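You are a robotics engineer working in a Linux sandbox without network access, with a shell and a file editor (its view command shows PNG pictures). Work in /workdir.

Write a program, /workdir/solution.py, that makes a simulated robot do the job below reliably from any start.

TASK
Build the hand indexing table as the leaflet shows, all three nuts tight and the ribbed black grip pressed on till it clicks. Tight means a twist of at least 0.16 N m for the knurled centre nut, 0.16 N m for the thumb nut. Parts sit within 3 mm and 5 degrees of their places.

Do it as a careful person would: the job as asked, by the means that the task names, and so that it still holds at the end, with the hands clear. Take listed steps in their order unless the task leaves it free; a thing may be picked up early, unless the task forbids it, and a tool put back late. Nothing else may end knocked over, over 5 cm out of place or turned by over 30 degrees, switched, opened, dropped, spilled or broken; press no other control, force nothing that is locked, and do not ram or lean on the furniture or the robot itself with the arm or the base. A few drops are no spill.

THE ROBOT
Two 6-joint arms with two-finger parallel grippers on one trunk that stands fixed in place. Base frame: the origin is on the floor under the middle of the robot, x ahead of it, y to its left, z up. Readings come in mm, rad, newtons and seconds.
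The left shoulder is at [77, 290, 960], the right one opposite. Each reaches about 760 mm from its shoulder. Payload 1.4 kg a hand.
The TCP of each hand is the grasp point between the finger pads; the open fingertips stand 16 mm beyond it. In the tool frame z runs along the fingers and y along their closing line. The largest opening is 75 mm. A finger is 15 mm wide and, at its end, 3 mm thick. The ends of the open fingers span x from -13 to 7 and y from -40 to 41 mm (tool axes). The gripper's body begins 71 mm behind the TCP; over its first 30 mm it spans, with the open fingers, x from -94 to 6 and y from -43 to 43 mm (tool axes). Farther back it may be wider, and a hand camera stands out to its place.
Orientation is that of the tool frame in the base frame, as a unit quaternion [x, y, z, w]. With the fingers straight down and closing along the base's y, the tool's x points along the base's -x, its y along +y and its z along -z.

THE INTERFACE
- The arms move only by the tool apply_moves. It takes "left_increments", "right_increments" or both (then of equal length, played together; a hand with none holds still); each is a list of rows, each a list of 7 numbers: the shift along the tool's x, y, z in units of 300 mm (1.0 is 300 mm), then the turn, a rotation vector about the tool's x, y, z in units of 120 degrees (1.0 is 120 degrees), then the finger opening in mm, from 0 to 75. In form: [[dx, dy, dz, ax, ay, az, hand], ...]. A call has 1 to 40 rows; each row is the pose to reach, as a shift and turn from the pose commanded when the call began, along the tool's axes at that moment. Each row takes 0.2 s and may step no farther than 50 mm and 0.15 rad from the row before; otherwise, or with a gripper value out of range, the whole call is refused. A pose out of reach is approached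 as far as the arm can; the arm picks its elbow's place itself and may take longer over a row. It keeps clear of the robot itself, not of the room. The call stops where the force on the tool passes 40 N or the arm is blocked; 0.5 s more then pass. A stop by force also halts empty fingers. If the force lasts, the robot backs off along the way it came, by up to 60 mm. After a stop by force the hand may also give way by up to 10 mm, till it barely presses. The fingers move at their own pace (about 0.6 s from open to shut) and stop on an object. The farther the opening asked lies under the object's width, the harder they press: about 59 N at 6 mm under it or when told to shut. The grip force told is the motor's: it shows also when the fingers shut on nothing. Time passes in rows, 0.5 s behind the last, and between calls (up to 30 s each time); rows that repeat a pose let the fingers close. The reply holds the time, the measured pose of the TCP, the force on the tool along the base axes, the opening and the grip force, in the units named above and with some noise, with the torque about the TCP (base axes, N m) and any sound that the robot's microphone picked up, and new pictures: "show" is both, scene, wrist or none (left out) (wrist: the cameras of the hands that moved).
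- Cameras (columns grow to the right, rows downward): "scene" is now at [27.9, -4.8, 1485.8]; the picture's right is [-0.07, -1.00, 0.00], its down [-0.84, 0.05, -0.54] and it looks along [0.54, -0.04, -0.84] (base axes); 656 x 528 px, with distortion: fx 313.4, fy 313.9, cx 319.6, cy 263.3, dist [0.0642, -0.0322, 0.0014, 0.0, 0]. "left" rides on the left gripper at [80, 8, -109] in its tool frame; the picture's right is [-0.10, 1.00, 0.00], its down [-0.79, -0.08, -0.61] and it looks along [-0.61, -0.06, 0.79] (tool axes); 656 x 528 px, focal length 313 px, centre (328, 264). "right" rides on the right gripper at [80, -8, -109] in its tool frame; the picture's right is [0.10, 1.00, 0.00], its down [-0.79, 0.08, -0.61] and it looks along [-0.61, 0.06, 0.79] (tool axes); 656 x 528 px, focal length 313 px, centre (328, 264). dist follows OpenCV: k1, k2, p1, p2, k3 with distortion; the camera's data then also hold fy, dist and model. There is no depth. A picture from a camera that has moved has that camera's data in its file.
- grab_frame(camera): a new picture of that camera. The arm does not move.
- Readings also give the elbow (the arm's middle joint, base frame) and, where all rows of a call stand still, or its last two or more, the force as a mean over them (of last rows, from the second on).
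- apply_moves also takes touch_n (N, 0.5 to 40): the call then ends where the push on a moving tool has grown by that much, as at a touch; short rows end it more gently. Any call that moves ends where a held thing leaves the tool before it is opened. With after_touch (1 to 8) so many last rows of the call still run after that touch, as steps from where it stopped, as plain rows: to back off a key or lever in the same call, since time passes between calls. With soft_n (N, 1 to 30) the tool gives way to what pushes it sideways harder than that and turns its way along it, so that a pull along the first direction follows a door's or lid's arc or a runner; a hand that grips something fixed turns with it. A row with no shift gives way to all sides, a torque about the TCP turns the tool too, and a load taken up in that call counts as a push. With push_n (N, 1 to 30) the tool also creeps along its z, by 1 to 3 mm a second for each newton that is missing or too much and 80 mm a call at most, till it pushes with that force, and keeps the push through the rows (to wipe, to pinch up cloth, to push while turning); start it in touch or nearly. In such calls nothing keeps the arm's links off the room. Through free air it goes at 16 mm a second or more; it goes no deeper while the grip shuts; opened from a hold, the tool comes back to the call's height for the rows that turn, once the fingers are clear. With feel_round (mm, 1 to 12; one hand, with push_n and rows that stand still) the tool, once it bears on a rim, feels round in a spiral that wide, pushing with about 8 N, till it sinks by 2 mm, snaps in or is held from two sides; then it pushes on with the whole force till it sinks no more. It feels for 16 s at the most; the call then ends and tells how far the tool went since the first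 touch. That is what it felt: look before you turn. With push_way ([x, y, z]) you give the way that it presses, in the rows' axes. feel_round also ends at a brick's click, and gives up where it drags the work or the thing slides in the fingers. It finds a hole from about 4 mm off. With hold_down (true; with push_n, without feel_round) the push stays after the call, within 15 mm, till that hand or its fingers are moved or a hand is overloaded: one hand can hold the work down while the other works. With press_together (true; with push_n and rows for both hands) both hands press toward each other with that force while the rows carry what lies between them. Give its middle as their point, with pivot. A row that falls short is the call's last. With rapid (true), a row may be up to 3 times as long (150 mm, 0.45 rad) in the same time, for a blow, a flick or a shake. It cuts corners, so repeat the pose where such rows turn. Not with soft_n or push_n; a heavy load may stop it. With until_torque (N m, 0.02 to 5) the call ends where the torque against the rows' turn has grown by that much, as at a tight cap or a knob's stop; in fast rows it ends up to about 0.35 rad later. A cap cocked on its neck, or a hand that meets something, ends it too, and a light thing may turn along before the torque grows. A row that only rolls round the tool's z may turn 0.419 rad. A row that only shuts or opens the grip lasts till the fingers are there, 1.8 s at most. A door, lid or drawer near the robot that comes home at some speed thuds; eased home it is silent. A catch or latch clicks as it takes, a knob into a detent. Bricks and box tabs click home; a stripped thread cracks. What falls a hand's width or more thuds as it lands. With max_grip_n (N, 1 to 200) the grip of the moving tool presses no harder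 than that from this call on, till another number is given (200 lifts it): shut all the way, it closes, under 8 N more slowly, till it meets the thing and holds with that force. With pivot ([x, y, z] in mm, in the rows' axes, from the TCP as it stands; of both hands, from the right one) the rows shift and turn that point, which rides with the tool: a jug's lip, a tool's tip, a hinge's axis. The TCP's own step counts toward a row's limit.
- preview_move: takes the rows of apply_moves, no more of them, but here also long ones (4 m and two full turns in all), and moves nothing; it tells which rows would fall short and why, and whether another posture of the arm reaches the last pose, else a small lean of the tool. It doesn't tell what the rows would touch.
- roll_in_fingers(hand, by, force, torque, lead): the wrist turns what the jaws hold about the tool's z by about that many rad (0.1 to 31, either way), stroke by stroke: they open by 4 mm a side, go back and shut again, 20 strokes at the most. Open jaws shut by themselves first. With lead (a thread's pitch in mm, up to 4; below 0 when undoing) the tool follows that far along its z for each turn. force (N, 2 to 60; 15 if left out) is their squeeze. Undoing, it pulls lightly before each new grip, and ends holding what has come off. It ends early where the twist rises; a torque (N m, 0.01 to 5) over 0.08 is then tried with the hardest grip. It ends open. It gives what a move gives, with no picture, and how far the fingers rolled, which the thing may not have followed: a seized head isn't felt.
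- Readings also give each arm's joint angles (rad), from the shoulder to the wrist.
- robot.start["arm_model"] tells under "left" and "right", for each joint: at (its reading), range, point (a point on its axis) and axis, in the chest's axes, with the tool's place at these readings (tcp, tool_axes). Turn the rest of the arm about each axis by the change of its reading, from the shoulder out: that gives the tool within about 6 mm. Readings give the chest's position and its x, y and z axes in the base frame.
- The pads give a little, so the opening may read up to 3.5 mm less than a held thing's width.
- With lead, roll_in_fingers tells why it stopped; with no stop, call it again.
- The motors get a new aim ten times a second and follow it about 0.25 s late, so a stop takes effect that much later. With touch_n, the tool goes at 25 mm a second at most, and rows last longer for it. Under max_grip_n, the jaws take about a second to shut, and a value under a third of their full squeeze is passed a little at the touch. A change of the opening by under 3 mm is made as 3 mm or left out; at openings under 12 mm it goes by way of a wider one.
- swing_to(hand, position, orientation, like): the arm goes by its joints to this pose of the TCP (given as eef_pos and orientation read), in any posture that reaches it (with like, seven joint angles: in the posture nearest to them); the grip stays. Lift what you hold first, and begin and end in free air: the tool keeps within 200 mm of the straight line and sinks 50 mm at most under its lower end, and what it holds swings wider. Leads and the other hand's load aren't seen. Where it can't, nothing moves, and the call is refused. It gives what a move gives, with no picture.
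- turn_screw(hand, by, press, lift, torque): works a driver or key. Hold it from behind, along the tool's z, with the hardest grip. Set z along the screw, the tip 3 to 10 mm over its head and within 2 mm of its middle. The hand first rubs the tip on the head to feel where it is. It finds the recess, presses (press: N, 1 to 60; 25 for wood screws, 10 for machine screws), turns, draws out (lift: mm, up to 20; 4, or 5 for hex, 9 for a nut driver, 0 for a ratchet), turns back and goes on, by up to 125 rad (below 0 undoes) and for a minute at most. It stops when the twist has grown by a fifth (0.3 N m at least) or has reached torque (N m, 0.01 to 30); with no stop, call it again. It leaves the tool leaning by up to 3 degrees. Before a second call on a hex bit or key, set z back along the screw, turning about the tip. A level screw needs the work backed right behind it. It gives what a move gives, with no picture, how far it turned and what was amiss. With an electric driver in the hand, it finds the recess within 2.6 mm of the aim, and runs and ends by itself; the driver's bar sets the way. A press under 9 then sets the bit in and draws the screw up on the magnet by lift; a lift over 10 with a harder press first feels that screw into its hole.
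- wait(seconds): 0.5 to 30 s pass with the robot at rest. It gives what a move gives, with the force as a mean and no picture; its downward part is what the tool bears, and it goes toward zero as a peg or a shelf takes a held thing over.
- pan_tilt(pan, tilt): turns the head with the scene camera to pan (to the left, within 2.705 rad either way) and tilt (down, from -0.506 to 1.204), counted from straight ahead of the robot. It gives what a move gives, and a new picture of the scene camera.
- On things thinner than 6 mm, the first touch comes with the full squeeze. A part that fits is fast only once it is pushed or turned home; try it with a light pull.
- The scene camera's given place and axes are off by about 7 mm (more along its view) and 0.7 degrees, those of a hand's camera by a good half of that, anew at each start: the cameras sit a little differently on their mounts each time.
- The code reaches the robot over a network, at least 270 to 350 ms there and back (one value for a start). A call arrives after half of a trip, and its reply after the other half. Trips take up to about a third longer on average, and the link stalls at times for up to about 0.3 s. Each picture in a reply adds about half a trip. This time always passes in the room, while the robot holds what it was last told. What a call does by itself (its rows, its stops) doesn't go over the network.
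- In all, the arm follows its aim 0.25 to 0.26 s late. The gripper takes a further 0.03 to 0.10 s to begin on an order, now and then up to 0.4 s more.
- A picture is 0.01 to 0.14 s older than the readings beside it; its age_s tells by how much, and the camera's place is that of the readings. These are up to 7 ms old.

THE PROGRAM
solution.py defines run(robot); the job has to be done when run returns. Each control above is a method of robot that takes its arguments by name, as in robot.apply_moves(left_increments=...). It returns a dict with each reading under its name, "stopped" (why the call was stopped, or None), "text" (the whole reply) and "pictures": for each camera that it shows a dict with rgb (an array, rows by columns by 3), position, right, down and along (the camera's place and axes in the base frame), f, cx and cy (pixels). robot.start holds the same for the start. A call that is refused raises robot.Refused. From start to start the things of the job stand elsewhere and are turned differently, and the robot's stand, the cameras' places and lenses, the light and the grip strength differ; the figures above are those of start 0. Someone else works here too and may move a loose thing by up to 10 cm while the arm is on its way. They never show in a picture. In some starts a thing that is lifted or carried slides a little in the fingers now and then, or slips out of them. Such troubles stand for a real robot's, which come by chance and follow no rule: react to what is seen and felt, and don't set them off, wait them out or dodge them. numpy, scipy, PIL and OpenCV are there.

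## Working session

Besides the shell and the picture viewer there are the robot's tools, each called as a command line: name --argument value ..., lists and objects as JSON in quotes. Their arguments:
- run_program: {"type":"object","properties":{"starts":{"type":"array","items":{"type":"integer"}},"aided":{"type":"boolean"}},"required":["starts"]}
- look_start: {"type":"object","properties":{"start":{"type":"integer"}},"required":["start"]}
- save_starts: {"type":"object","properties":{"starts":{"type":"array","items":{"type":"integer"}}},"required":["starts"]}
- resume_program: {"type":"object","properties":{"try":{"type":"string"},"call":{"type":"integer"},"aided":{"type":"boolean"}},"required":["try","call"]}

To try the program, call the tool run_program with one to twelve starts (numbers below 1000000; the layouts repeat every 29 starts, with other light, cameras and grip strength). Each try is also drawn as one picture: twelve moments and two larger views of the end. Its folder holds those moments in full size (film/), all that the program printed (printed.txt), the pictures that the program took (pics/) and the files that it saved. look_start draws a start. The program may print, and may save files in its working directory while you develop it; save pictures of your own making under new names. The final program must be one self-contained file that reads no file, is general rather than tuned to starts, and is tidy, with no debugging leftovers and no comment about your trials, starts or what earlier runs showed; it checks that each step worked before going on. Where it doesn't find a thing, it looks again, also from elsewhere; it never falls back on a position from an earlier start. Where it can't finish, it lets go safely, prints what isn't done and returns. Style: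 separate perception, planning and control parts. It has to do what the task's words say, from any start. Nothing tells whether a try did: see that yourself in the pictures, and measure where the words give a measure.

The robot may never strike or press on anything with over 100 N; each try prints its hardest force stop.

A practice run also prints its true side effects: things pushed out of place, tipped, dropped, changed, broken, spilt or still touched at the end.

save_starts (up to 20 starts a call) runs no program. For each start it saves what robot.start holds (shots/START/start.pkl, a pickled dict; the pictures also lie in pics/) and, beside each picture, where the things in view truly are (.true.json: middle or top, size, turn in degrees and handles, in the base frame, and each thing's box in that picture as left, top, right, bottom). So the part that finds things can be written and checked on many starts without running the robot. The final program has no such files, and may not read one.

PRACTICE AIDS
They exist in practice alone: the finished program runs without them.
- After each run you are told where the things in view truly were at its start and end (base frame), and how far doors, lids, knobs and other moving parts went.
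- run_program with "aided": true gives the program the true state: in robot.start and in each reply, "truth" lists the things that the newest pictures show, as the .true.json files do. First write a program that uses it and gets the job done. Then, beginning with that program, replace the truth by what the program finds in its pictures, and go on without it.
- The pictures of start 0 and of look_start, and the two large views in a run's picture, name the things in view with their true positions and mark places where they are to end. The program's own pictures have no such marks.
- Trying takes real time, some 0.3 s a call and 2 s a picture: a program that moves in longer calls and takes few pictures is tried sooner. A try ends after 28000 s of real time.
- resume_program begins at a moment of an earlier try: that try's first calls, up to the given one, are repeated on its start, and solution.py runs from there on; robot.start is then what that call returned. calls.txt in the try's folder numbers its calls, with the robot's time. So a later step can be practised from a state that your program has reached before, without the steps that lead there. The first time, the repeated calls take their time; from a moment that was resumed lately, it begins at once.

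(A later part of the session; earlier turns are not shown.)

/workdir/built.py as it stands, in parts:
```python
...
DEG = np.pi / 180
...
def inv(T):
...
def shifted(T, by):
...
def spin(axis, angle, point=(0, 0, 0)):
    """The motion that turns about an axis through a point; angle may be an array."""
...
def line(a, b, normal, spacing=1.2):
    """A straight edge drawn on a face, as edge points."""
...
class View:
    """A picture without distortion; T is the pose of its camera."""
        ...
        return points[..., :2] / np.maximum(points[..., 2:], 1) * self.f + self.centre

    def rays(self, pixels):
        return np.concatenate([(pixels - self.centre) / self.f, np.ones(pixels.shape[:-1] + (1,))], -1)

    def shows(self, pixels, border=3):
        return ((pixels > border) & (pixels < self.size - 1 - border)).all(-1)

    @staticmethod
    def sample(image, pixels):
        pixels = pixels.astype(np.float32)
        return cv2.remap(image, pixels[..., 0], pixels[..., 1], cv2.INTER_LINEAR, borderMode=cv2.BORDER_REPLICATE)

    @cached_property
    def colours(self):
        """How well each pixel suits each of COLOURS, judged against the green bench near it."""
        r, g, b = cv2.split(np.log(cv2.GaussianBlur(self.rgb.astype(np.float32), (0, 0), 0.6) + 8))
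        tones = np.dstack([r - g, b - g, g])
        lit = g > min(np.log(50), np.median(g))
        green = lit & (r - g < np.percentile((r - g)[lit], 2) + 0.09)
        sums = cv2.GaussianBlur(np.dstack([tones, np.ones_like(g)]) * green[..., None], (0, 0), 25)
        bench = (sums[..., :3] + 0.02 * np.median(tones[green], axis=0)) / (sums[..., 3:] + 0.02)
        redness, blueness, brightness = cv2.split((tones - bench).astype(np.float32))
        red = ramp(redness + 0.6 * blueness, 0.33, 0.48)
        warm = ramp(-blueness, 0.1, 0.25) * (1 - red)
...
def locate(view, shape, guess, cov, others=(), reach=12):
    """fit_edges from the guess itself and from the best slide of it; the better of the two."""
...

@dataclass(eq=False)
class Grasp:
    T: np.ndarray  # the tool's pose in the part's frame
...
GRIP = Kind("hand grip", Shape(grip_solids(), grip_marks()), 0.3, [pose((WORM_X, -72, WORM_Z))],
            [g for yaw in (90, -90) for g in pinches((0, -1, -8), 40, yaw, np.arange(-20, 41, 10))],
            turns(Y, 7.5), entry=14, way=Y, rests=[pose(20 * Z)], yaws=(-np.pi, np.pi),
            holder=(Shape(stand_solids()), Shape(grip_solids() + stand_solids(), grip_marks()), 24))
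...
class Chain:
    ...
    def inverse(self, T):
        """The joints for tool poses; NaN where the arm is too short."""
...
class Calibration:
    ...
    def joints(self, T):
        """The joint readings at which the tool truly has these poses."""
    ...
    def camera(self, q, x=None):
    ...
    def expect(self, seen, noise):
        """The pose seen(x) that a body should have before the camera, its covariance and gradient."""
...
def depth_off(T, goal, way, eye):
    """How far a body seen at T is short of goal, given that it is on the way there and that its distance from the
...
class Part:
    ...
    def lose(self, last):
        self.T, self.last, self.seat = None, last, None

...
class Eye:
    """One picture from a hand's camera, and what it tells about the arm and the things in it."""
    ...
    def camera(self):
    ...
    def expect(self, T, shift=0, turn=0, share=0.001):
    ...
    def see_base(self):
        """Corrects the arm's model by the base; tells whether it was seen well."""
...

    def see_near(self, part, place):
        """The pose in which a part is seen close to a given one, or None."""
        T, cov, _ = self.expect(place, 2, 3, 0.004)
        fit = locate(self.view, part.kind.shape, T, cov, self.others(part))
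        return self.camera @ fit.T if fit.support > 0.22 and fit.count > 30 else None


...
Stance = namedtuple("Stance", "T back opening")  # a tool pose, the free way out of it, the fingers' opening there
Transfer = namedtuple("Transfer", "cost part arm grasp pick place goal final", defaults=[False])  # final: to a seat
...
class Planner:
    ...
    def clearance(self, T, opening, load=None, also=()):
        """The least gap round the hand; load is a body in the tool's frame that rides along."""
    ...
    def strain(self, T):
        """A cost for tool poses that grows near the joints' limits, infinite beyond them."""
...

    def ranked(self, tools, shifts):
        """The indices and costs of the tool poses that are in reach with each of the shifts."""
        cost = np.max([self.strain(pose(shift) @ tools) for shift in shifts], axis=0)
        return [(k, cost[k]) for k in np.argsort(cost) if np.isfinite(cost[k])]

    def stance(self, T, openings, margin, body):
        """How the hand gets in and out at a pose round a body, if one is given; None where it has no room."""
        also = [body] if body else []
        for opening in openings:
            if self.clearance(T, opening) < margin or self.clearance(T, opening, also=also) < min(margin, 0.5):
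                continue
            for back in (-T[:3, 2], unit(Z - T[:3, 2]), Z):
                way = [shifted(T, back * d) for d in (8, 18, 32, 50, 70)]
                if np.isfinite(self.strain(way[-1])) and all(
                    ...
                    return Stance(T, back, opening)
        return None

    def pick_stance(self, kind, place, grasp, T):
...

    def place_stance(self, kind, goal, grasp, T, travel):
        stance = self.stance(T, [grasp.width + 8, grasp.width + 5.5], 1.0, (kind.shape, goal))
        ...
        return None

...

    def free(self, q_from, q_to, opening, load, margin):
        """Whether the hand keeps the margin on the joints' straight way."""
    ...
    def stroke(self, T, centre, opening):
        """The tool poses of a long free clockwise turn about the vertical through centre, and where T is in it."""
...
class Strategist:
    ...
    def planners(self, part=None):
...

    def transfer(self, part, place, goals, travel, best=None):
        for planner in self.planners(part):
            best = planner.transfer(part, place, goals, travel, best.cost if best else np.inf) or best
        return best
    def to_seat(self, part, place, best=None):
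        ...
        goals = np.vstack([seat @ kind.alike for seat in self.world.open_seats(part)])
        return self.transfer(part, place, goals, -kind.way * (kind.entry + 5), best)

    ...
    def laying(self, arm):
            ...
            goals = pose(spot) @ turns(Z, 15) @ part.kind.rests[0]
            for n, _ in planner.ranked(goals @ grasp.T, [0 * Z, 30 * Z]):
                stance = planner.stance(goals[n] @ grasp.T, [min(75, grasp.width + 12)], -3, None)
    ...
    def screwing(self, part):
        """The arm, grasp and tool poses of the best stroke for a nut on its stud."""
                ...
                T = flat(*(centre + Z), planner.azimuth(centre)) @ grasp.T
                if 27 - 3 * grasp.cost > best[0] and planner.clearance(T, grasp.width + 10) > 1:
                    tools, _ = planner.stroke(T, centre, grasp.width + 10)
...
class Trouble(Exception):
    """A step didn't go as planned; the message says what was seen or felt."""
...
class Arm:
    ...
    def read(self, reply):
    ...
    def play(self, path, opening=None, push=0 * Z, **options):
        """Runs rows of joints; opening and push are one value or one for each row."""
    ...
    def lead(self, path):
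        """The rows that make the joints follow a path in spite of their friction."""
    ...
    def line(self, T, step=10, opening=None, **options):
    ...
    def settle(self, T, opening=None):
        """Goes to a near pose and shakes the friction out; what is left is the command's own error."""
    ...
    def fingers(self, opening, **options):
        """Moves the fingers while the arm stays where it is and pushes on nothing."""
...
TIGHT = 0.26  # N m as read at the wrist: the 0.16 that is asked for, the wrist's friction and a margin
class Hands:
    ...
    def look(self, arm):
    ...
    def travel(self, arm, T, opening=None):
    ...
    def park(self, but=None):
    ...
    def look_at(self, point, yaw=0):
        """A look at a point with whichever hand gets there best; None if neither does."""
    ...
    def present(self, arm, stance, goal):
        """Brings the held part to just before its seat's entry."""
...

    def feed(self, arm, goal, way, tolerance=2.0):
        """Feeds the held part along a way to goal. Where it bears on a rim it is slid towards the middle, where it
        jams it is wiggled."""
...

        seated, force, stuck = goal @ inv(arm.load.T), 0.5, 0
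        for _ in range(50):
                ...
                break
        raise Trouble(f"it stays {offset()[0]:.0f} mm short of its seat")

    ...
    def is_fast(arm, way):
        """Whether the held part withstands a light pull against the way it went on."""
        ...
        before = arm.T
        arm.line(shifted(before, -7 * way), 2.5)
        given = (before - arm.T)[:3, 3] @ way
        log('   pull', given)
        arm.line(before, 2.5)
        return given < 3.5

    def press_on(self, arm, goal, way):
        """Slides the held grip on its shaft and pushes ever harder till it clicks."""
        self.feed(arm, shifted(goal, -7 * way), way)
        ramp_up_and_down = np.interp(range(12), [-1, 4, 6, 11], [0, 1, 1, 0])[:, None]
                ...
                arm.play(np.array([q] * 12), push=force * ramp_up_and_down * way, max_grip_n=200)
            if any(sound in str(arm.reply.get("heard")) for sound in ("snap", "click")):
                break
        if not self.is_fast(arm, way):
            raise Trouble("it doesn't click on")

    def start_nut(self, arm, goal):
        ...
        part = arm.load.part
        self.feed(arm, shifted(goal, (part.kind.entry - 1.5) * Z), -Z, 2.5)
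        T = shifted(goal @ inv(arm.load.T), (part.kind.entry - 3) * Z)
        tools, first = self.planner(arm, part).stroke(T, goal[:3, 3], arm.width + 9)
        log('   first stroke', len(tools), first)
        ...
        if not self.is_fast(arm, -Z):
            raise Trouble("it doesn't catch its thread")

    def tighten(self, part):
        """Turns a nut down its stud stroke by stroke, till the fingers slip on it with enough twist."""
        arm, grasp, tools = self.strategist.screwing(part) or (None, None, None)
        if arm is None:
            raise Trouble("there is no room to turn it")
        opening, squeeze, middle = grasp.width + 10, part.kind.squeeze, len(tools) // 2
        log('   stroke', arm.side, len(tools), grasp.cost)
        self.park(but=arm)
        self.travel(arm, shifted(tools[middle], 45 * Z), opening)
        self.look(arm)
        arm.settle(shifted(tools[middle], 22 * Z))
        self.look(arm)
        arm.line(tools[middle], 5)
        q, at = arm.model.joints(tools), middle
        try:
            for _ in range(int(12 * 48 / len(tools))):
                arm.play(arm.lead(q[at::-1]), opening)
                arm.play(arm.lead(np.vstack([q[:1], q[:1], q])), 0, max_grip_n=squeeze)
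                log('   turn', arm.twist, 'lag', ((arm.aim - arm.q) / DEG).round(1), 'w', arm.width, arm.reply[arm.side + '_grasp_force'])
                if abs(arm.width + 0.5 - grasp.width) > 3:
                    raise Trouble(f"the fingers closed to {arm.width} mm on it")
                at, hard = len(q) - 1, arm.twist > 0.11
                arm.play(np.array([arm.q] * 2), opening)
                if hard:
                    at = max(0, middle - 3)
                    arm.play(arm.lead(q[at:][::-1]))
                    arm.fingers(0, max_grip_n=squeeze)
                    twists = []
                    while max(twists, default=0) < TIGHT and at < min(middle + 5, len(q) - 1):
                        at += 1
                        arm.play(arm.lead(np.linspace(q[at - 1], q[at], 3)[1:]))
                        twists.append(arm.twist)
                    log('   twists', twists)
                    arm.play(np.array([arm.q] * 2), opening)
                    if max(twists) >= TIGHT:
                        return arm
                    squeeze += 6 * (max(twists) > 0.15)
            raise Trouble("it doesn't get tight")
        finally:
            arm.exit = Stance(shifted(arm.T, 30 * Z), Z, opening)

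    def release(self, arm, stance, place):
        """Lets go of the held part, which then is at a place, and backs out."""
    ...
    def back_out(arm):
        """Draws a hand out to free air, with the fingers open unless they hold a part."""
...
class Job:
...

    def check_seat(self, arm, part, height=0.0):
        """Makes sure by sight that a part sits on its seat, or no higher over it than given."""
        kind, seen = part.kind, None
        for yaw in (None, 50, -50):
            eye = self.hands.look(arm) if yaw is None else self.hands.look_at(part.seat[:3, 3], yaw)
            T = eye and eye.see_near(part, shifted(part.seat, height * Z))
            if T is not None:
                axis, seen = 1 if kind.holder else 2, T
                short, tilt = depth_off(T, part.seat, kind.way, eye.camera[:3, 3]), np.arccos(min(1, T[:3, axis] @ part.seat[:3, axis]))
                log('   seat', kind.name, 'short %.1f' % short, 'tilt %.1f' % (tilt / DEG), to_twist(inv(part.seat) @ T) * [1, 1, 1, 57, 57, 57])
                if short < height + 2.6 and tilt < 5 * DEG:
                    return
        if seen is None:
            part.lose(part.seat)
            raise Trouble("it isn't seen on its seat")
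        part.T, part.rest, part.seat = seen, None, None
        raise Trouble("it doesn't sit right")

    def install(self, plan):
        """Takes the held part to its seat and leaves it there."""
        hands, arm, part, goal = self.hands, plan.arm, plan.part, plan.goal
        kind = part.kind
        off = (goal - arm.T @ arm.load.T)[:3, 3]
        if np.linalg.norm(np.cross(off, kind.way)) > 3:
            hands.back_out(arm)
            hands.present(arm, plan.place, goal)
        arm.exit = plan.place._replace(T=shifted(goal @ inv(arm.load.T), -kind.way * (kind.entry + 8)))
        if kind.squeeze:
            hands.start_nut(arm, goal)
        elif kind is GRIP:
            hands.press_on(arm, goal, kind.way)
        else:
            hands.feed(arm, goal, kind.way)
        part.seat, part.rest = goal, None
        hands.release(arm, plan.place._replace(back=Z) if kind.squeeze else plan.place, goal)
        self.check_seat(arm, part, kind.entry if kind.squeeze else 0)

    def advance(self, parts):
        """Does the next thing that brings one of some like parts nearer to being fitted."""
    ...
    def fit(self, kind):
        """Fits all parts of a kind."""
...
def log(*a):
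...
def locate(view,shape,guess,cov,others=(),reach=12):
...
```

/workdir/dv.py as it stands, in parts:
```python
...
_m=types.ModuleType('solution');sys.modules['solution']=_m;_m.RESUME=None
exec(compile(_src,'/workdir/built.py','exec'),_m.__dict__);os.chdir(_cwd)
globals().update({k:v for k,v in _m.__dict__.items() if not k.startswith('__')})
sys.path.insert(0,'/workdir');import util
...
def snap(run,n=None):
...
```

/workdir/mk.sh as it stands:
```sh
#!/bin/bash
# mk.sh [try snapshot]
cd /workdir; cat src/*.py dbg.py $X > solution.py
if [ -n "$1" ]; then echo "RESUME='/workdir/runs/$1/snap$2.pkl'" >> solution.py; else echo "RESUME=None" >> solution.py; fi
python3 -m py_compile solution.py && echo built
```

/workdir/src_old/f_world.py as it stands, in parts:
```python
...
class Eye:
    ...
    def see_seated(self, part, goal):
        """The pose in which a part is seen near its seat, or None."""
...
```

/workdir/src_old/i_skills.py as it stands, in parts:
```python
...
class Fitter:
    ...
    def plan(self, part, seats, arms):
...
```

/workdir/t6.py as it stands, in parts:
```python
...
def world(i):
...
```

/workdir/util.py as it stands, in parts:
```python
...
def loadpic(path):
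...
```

```bash
cd /workdir && export OMP_NUM_THREADS=1 OPENBLAS_NUM_THREADS=1 && cat > ed.py <<'E'
def edit(name,*pairs):
    import glob
    p=glob.glob(f'/workdir/src/{name}*.py')[0];s=open(p).read()
    for a,b in zip(pairs[::2],pairs[1::2]):
        if isinstance(a,tuple):
            i=s.index(a[0]);j=s.index(a[1],i) if a[1] else len(s);s=s[:i]+b+s[j:]
        else:
            assert s.count(a)==1,(s.count(a),a);s=s.replace(a,b)
    open(p,'w').write(s)
E
python3 - <<'E'
from ed import edit
edit('g',('    def ranked(','    def stance('),'''    def ranked(self, *stages):
        """The indices and costs of the moves whose tool poses are in reach at all stages."""
        cost = np.max([self.strain(tools) for tools in stages], axis=0)
        return [(k, cost[k]) for k in np.argsort(cost) if np.isfinite(cost[k])]

''',
('    def place_stance(','    def free('),'''    def place_stance(self, kind, goal, grasp, T, travel, turned):
        stance = self.stance(T, [grasp.width + 8, grasp.width + 5.5], 1.0, (kind.shape, goal))
        if (stance and all(self.clearance(shifted(T, travel * s), grasp.width) > 1 for s in (0.3, 0.65, 1))
                and all(self.clearance(P, grasp.width + 8) > 2 for P in turned)):
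            return stance
        return None

    def transfer(self, part, place, goals, travel, turn=0.0, limit=np.inf):
        """The cheapest way to take a part at place to one of the goals, entering along -travel and then turning it
        clockwise."""
        kind, options = part.kind, []
        turned = goals @ spin(Z, -np.arange(15, turn + 1, 15) * DEG)[:, None] if turn else np.zeros((0, *goals.shape))
        for g, grasp in enumerate(kind.grasps):
            own, tools = grasp.cost + part.mishaps[self.arm.side] + part.mishaps[g], place @ kind.same @ grasp.T
            for k, pick_cost in self.ranked(tools, shifted(tools, 25 * Z)) if own < limit else ():
                hold = kind.same[k] @ grasp.T
                for n, cost in self.ranked(goals @ hold, shifted(goals @ hold, travel), *turned[2::3] @ hold):
                    options.append((own + pick_cost + cost, g, k, n))
        picks, places = {}, {}
        for cost, g, k, n in sorted(options):
            if cost >= limit:
                break
            grasp = kind.grasps[g]
            hold = kind.same[k] @ grasp.T
            key = (g, (goals[n] @ hold + 0.01).round(1).tobytes())
            if picks.get((g, k), True) and key not in places:
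                places[key] = self.place_stance(kind, goals[n], grasp, goals[n] @ hold, travel, turned[:, n] @ hold)
            if places.get(key) and (g, k) not in picks:
                picks[g, k] = self.pick_stance(kind, place, grasp, place @ hold)
            if places.get(key) and picks[g, k]:
                return Transfer(cost, part, self.arm, grasp, picks[g, k], places[key], goals[n])
        return None

''',
'''    def transfer(self, part, place, goals, travel, best=None):
        for planner in self.planners(part):
            best = planner.transfer(part, place, goals, travel, best.cost if best else np.inf) or best''',
'''    def transfer(self, part, place, goals, travel, turn=0.0, best=None):
        for planner in self.planners(part):
            best = planner.transfer(part, place, goals, travel, turn, best.cost if best else np.inf) or best''',
'-kind.way * (kind.entry + 5), best)','-kind.way * (kind.entry + 5), 90 * bool(kind.squeeze), best)',
'''            for n, _ in planner.ranked(goals @ grasp.T, [0 * Z, 30 * Z]):''','''            for n, _ in planner.ranked(goals @ grasp.T, shifted(goals @ grasp.T, 30 * Z)):''',
'''                if 27 - 3 * grasp.cost > best[0] and planner.clearance(T, grasp.width + 10) > 1:''',
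'''                if (27 - 3 * grasp.cost > best[0] and np.isfinite(planner.strain(shifted(T, 50 * Z)))
                        and planner.clearance(T, grasp.width + 10) > 1):''')
edit('h','''@dataclass
class Load:''','''class Miss(Trouble):
    """A part that is still in the hand didn't go home."""


@dataclass
class Load:''')
edit('i','raise Trouble(f"it stays','raise Miss(f"it stays',
'''            if any(sound in str(arm.reply.get("heard")) for sound in ("snap", "click")):
                break
        if not self.is_fast(arm, way):
            raise Trouble("it doesn't click on")''','''            if any(sound in str(arm.reply.get("heard")) for sound in ("snap", "click")):
                return
        if not self.is_fast(arm, way):
            raise Miss("it doesn't click on")''',
'''arm.line(shifted(before, -7 * way), 2.5)''','''arm.line(shifted(before, -8 * way), 2.5)''',
'''        arm.line(before, 2.5)
        return given < 3.5''','''        if given < 4.2:
            arm.line(before, 2.5)
        return given < 4.2''',
'''raise Trouble("it doesn't catch''','''raise Miss("it doesn't catch''',
'''stroke(T, goal[:3, 3], arm.width + 9)''','''stroke(T, goal[:3, 3], arm.width + 6)''',
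('    def tighten(','    def release('),'''    def tighten(self, part):
        """Turns a nut down its stud stroke by stroke till it is tight; returns the arm that did it."""
        arm, grasp, tools = self.strategist.screwing(part) or (None, None, None)
        if arm is None:
            raise Trouble("there is no room to turn it")
        part.mishaps[arm.side] += 1
        opening, squeeze, middle = grasp.width + 10, part.kind.squeeze, len(tools) // 2
        log('   stroke', arm.side, len(tools), grasp.cost)
        self.park(but=arm)
        self.travel(arm, shifted(tools[middle], 40 * Z), opening)
        self.look(arm)
        arm.settle(shifted(tools[middle], 22 * Z))
        self.look(arm)
        q = arm.model.joints(tools)
        try:
            arm.line(tools[middle], 5)
            for _ in range(12 * 48 // len(q)):
                if self.turn(arm, q, grasp.width, squeeze) > 0.11:
                    twist = self.try_twist(arm, q[max(0, middle - 3):middle + 6], grasp.width, squeeze)
                    if twist >= TIGHT:
                        return arm
                    squeeze += 6 * (twist > 0.15)
            raise Trouble("it doesn't get tight")
        finally:
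            arm.exit = Stance(shifted(arm.T, 35 * Z), Z, opening)

    @staticmethod
    def turn(arm, stroke, width, squeeze):
        """Goes back to the start of a stroke, grips, turns and opens; returns the twist that was felt at the end."""
        here = np.abs(stroke - arm.q).sum(1).argmin()
        arm.play(arm.lead(stroke[here::-1]), width + 10)
        try:
            arm.play(arm.lead(np.vstack([stroke[:1], stroke[:1], stroke])), 0, max_grip_n=squeeze)
            twist = arm.twist
        except Stopped:  # the robot takes fingers that slip far round a nut for a lost hold
            twist = np.inf
        log('   turn', twist, 'lag', ((arm.aim - arm.q) / DEG).round(1), 'w', arm.width, arm.reply[arm.side + '_grasp_force'])
        if abs(arm.width + 0.5 - width) > 3:
            raise Trouble(f"the fingers closed to {arm.width} mm instead of {width}")
        arm.play(np.array([arm.q] * 2), width + 10)
        return twist

    def try_twist(self, arm, steps, width, squeeze):
        """Turns a nut on in small steps; returns the greatest twist that it withstood."""
        arm.play(arm.lead(arm.model.joints(self.swing(arm, steps[0]))))
        arm.fingers(0, max_grip_n=squeeze)
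        twists = []
        for before, q in zip(steps, steps[1:]):
            with suppress(Stopped):
                arm.play(arm.lead(np.linspace(before, q, 3)[1:]))
                twists.append(arm.twist)
            if max(twists, default=0) >= TIGHT:
                break
        log('   twists', twists)
        arm.play(np.array([arm.q] * 2), width + 10)
        return max(twists, default=0)

''')
edit('i',('    @staticmethod\n    def turn(','        try:\n            arm.play(arm.lead(np.vstack([stroke[:1]'),'''    @staticmethod
    def swing_back(arm, stroke):
        """Takes the open fingers back along a stroke to its start."""
        arm.play(arm.lead(stroke[np.abs(stroke - arm.q).sum(1).argmin()::-1]))

    def turn(self, arm, stroke, width, squeeze):
        """Grips a nut at the start of a stroke, turns and opens; returns the twist that was felt at the end."""
        self.swing_back(arm, stroke)
''',
'''    def try_twist(self, arm, steps, width, squeeze):
        """Turns a nut on in small steps; returns the greatest twist that it withstood."""
        arm.play(arm.lead(arm.model.joints(self.swing(arm, steps[0]))))''','''    def try_twist(self, arm, stroke, width, squeeze):
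        """Turns a nut on in small steps; returns the greatest twist that it withstood."""
        self.swing_back(arm, stroke)''',
'for before, q in zip(steps, steps[1:]):','for before, q in zip(stroke, stroke[1:9]):',
'q[max(0, middle - 3):middle + 6]','q[max(0, middle - 3):]')
edit('f','''    def see_near(''','''    def see_seated(self, part):
        """How far a part is short of its seat; None unless it is seen straight on the way there."""
        kind, others = part.kind, self.others(part)
        fits = [locate(self.view, kind.shape, *self.expect(shifted(part.seat, -kind.way * short),
                                                           0.5 + 2 * np.abs(kind.way), 0.7, 0.003)[:2], others)
                for short in np.arange(0, min(kind.entry, 30) + 1, 5)]
        best = max(fits, key=lambda fit: fit.support * (fit.count > 30))
        askew = locate(self.view, kind.shape, *self.expect(part.seat, 3, 5, 0.004)[:2], others)
        if best.count <= 30 or best.support < max(0.22, askew.support - 0.12):
            return None
        return depth_off(self.camera @ best.T, part.seat, kind.way, self.camera[:3, 3])

    def see_near(''')
edit('j',('    def check_seat(','    def advance('),'''    def check_seat(self, arm, part, height=0.0):
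        """Makes sure by sight that a part sits on its seat, or no higher over it than given."""
        seat, seen = part.seat, None
        for yaw in (None, 50, -50):
            eye = self.hands.look(arm) if yaw is None else self.hands.look_at(seat[:3, 3], yaw)
            short = eye and eye.see_seated(part)
            log('   seat', part.kind.name, short)
            if short is not None and short < height + 2.5:
                return
            T = eye and eye.see_near(part, shifted(seat, -part.kind.way * (short or 0)))
            seen = seen if T is None else T
        part.lose(seat)
        part.T = seen
        raise Trouble("it isn't seen on its seat" if seen is None else "it doesn't sit right")

    def install(self, plan):
        """Takes the held part to its seat and leaves it there."""
        hands, arm, part, goal = self.hands, plan.arm, plan.part, plan.goal
        kind = part.kind
        for attempt in range(3):
            if attempt or np.linalg.norm(np.cross((goal - arm.T @ arm.load.T)[:3, 3], kind.way)) > 3:
                hands.back_out(arm)
                hands.present(arm, plan.place, goal)
            arm.exit = plan.place._replace(T=shifted(goal @ inv(arm.load.T), -kind.way * (kind.entry + 8)))
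            try:
                (hands.start_nut if kind.squeeze else hands.press_on if kind is GRIP else hands.feed)(arm, goal)
                break
            except Miss as miss:
                log('MISS', miss)
                if attempt == 2:
                    raise
        part.seat, part.rest = goal, None
        hands.release(arm, plan.place._replace(back=Z) if kind.squeeze else plan.place, goal)
        self.check_seat(arm, part, kind.entry if kind.squeeze else 0)

''')
edit('i','def feed(self, arm, goal, way, tolerance=2.0):\n        """Feeds the held part along a way to goal.','def feed(self, arm, goal, tolerance=2.0):\n        """Feeds the held part along its way to goal.',
'''        seated, force, stuck = goal @ inv(arm.load.T), 0.5, 0''','''        seated, way, force, stuck = goal @ inv(arm.load.T), arm.load.part.kind.way, 0.5, 0''',
'''    def press_on(self, arm, goal, way):
        """Slides the held grip on its shaft and pushes ever harder till it clicks."""
        self.feed(arm, shifted(goal, -7 * way), way)''','''    def press_on(self, arm, goal):
        """Slides the held grip on its shaft and pushes ever harder till it clicks."""
        way = arm.load.part.kind.way
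        self.feed(arm, shifted(goal, -7 * way))''',
'* Z), -Z, 2.5)','* Z), 2.5)')
edit('f','''        self.T, self.last, self.seat = None, last, None''','''        self.T, self.last, self.seat, self.rest = None, last, None, None''')
E
ls runs/025_start0/pics | head -8; sed -n 1,25p shp.py
```

```text
000_left.json
000_left.png
000_right.json
000_right.png
000_scene.json
000_scene.png
004_scene.json
004_scene.png
from dev import *
from scipy.spatial import cKDTree
import os,util
def observations(runs):
    out=[]
    for d in runs:
        F,R=pickle.load(open(d+'/dbg.pkl','rb'))
        js={}
        for j in glob.glob(d+'/pics/*.json'):
            js[tuple(np.round(json.load(open(j))['position'],1))]=j[:-5]+'.png'
        pics=[r['pictures'] for n,k,r in R if n=='grab_frame']
        ns=sorted({f['n'] for f in F})
        first=int([l for l in open(d+'/log.txt')][0][1:].split(']')[0])
        sn=sorted(glob.glob(d+'/snap*.pkl'))
        calls=[(n,r) for n,k,r in R if n!='preview_move']
        n0=int(open(d+'/calls.txt').read().split('\n')[-2].split()[0])-len(calls)
        for f in F:
            n,r=calls[f['n']-n0-1]
            if n!='grab_frame': continue
            f['file']=js[tuple(np.round(list(r['pictures'].values())[0]['position'],1))];f['run']=d
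        base={f['n']:f for f in F if f['what']=='see_base' and f['ok']}
        for f in F:
            f['base']=base[f['n']]['T'] if f['n'] in base else None
        out+=[f for f in F if f['ok'] and 'file' in f]
    return out
```

```bash
cd /workdir && export OMP_NUM_THREADS=1 OPENBLAS_NUM_THREADS=1 && ls runs/025_start0/pics | grep png | sed -n 4,12p | tr '\n' ' '; grep -m3 see_base runs/025_start0/log.txt | cut -c1-30; cat >> dv.py <<'E'
def picfile(run,n,side):
    for k in (n,n+1,n-1):
        f=f'/workdir/runs/{run}/pics/{k:03d}_{side}.png'
        if os.path.exists(f): return f
def eye_at(J,run,n):
    for arm in J.hands.arms:
        f=picfile(run,n,arm.side)
        if f:
            v=View(util.loadpic(f));arm.q=arm.chain.inverse(v.T@inv(arm.model.nominal_mount));e=Eye(arm,v,J.world);e.see_base();return e
E
cat > t13.py <<'E'
from dv import *
import re
for run in sys.argv[1:]:
    for l in open(f'runs/{run}/log.txt'):
        m=re.match(r'\[(\d+)\]    seat (.*?) short (\S+) tilt (\S+)',l)
        if not m: continue
        n=int(m[1]);ns=sorted(int(f.split('snap')[-1][:-4]) for f in glob.glob(f'runs/{run}/snap*.pkl'));k=min([x for x in ns if x>=n]);J=snap(run,k);J0=snap(run,k-1)
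        part=[p for p,q in zip(J.world.parts,J0.world.parts) if p.seat is not None and (q.seat is None or p.fitted!=q.fitted)][0]
        e=eye_at(J,run,n);_m._seen.clear();r=e.see_seated(part)
        print(run,n,m[2],m[3],m[4],'->',None if r is None else round(r,1),np.array([s[0].support for s in _m._seen]))
E
sed -i 's/^globals().update/_m_=_m;globals().update/' dv.py; sed -i 's/_m\._seen/sys.modules["solution"]._seen/g' t13.py; python3 t13.py 025_start0 025_start2 025_start17
```

```text
004_scene.png 007_left.png 009_left.png 012_left.png 014_left.png 017_left.png 021_right.png 024_right.png 027_right.png [5] see_base left base ok sup 
[7] see_base left base ok sup 
[9] see_base left base ok sup 
025_start0 53 thrust bearing -0.6 0.8 -> None [0.03 0.04 0.04 0.04 0.04 0.05 0.05 0.05]Traceback (most recent call last):
  File "/workdir/t13.py", line 9, in <module>
    e=eye_at(J,run,n);sys.modules["solution"]._seen.clear();r=e.see_seated(part)
                                                              ^^^^^^^^^^^^
AttributeError: 'NoneType' object has no attribute 'see_seated'
```

```bash
cd /workdir && export OMP_NUM_THREADS=1 OPENBLAS_NUM_THREADS=1 && python3 - <<'E'
s=open('dv.py').read();s=s[:s.index('def picfile')]+'''_pc={}
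def picfiles(run):
    if run not in _pc:
        d=f'/workdir/runs/{run}';F,R=fits(run);js={}
        for j in sorted(glob.glob(d+'/pics/*.json')):
            if 'true' not in j: js[tuple(np.round(json.load(open(j))['position'],1))]=j[:-5]+'.png'
        calls=[(n,r) for n,k,r in R if n!='preview_move'];n0=int(open(d+'/calls.txt').read().split('\\n')[-2].split()[0])-len(calls)
        _pc[run]={n0+k+1:(c,js[tuple(np.round(p['position'],1))],r) for k,(n,r) in enumerate(calls) for c,p in r['pictures'].items()}
    return _pc[run]
def eye_at(J,run,n):
    side,f,_=picfiles(run)[n];arm=J.hands.arms[side=='right']
    F,R=fits(run);arm.width=[x for x in F if x['n']==n][0]['width']
    v=View(util.loadpic(f));arm.q=arm.chain.inverse(v.T@inv(arm.model.nominal_mount));e=Eye(arm,v,J.world);e.see_base();return e
'''
open('dv.py','w').write(s)
E
python3 t13.py 025_start0 025_start2 025_start17
```

```text
025_start0 53 thrust bearing -0.6 0.8 -> -0.6 [0.65 0.65 0.65 0.33 0.32 0.2  0.05 0.66]
025_start0 78 worm wheel 0.2 0.9 -> 0.2 [0.53 0.54 0.54 0.14 0.14 0.1  0.08 0.53]
025_start0 99 half shell 0.6 1.0 -> 0.4 [0.51 0.51 0.5  0.31 0.55]
025_start0 137 half shell 0.5 1.6 -> 0.3 [0.46 0.45 0.45 0.34 0.51]
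025_start0 158 worm shaft -0.2 0.5 -> -0.1 [0.31 0.31 0.31]
025_start0 178 saddle clamp 5.8 7.2 -> -0.2 [0.6  0.6  0.59 0.59 0.58 0.64]
025_start0 180 saddle clamp 2.1 3.8 -> 1.6 [0.57 0.56 0.55 0.55 0.2  0.6 ]
025_start0 205 saddle clamp 0.8 0.9 -> 0.6 [0.57 0.57 0.57 0.27 0.26 0.66]
025_start0 228 thumb nut 5.4 1.1 -> 5.3 [0.63 0.63 0.64]
025_start0 280 thumb nut 0.6 4.1 -> -0.4 [0.42 0.41 0.44]
025_start0 332 thumb nut 4.3 0.7 -> 4.4 [0.73 0.73 0.73]
025_start2 49 thrust bearing -0.1 0.4 -> -0.0 [0.81 0.81 0.81 0.81 0.81 0.8  0.19 0.81]
025_start2 72 worm wheel -0.1 0.3 -> 0.0 [0.4  0.4  0.4  0.39 0.4  0.13 0.13 0.4 ]
025_start2 91 half shell 0.1 0.8 -> 0.0 [0.69 0.69 0.68 0.45 0.69]
025_start2 136 half shell -0.1 0.6 -> -0.2 [0.59 0.58 0.58 0.44 0.61]
025_start2 157 worm shaft -1.2 1.8 -> -0.6 [0.36 0.36 0.36]
025_start2 177 saddle clamp -0.3 0.4 -> -0.3 [0.61 0.61 0.6  0.6  0.6  0.62]
025_start2 197 saddle clamp 0.9 1.1 -> 0.8 [0.66 0.65 0.64 0.18 0.21 0.66]
025_start2 220 thumb nut 5.7 0.7 -> 5.6 [0.6 0.6 0.6]
025_start2 266 thumb nut -0.1 2.0 -> -0.5 [0.56 0.56 0.58]
025_start2 325 thumb nut 6.3 2.7 -> 5.9 [0.68 0.69 0.69]
025_start2 371 thumb nut 0.1 1.5 -> -0.3 [0.57 0.57 0.59]
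025_start2 399 hand grip 1.8 0.3 -> 1.8 [0.55 0.55 0.55 0.56]
025_start2 420 face plate -0.7 0.3 -> -0.8 [0.64 0.64 0.64 0.64 0.48 0.21 0.2  0.65]
025_start2 444 centre nut 5.9 2.5 -> 6.3 [0.53 0.53 0.55]
025_start2 504 centre nut -0.9 1.2 -> -0.8 [0.63 0.63 0.62]
025_start17 54 thrust bearing -0.3 0.3 -> -0.3 [0.93 0.92 0.92 0.92 0.92 0.92 0.26 0.92]
025_start17 77 worm wheel 0.5 0.5 -> 0.8 [0.43 0.43 0.44 0.42 0.43 0.19 0.17 0.43]
025_start17 103 half shell 0.6 0.8 -> 0.3 [0.55 0.55 0.54 0.54 0.59]
025_start17 132 half shell 0.1 0.5 -> 0.0 [0.5  0.49 0.49 0.18 0.54]
025_start17 153 worm shaft -0.8 0.3 -> -0.7 [0.43 0.43 0.43]
025_start17 178 saddle clamp 1.4 3.6 -> 0.8 [0.68 0.68 0.68 0.68 0.33 0.7 ]
025_start17 200 saddle clamp 0.3 0.6 -> 0.2 [0.62 0.62 0.62 0.62 0.26 0.64]
025_start17 223 thumb nut 5.5 2.0 -> 5.5 [0.71 0.71 0.73]
025_start17 268 thumb nut -0.6 0.6 -> -0.5 [0.61 0.61 0.62]
025_start17 301 thumb nut 4.6 2.0 -> 4.9 [0.74 0.75 0.77]
025_start17 347 thumb nut -1.1 2.7 -> -0.6 [0.69 0.69 0.7 ]
025_start17 378 hand grip 0.7 0.1 -> 0.7 [0.55 0.55 0.55 0.56]
025_start17 403 face plate -0.1 0.2 -> 0.0 [0.68 0.68 0.68 0.68 0.53 0.2  0.19 0.68]
025_start17 425 centre nut 3.3 3.6 -> 3.3 [0.73 0.72 0.76]
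025_start17 468 centre nut -0.9 2.5 -> -0.4 [0.64 0.64 0.68]
```

```bash
cd /workdir && sed -i 's/askew.support - 0.12/askew.support - 0.16/' src/f_world.py && ./mk.sh
```

```text
built
```

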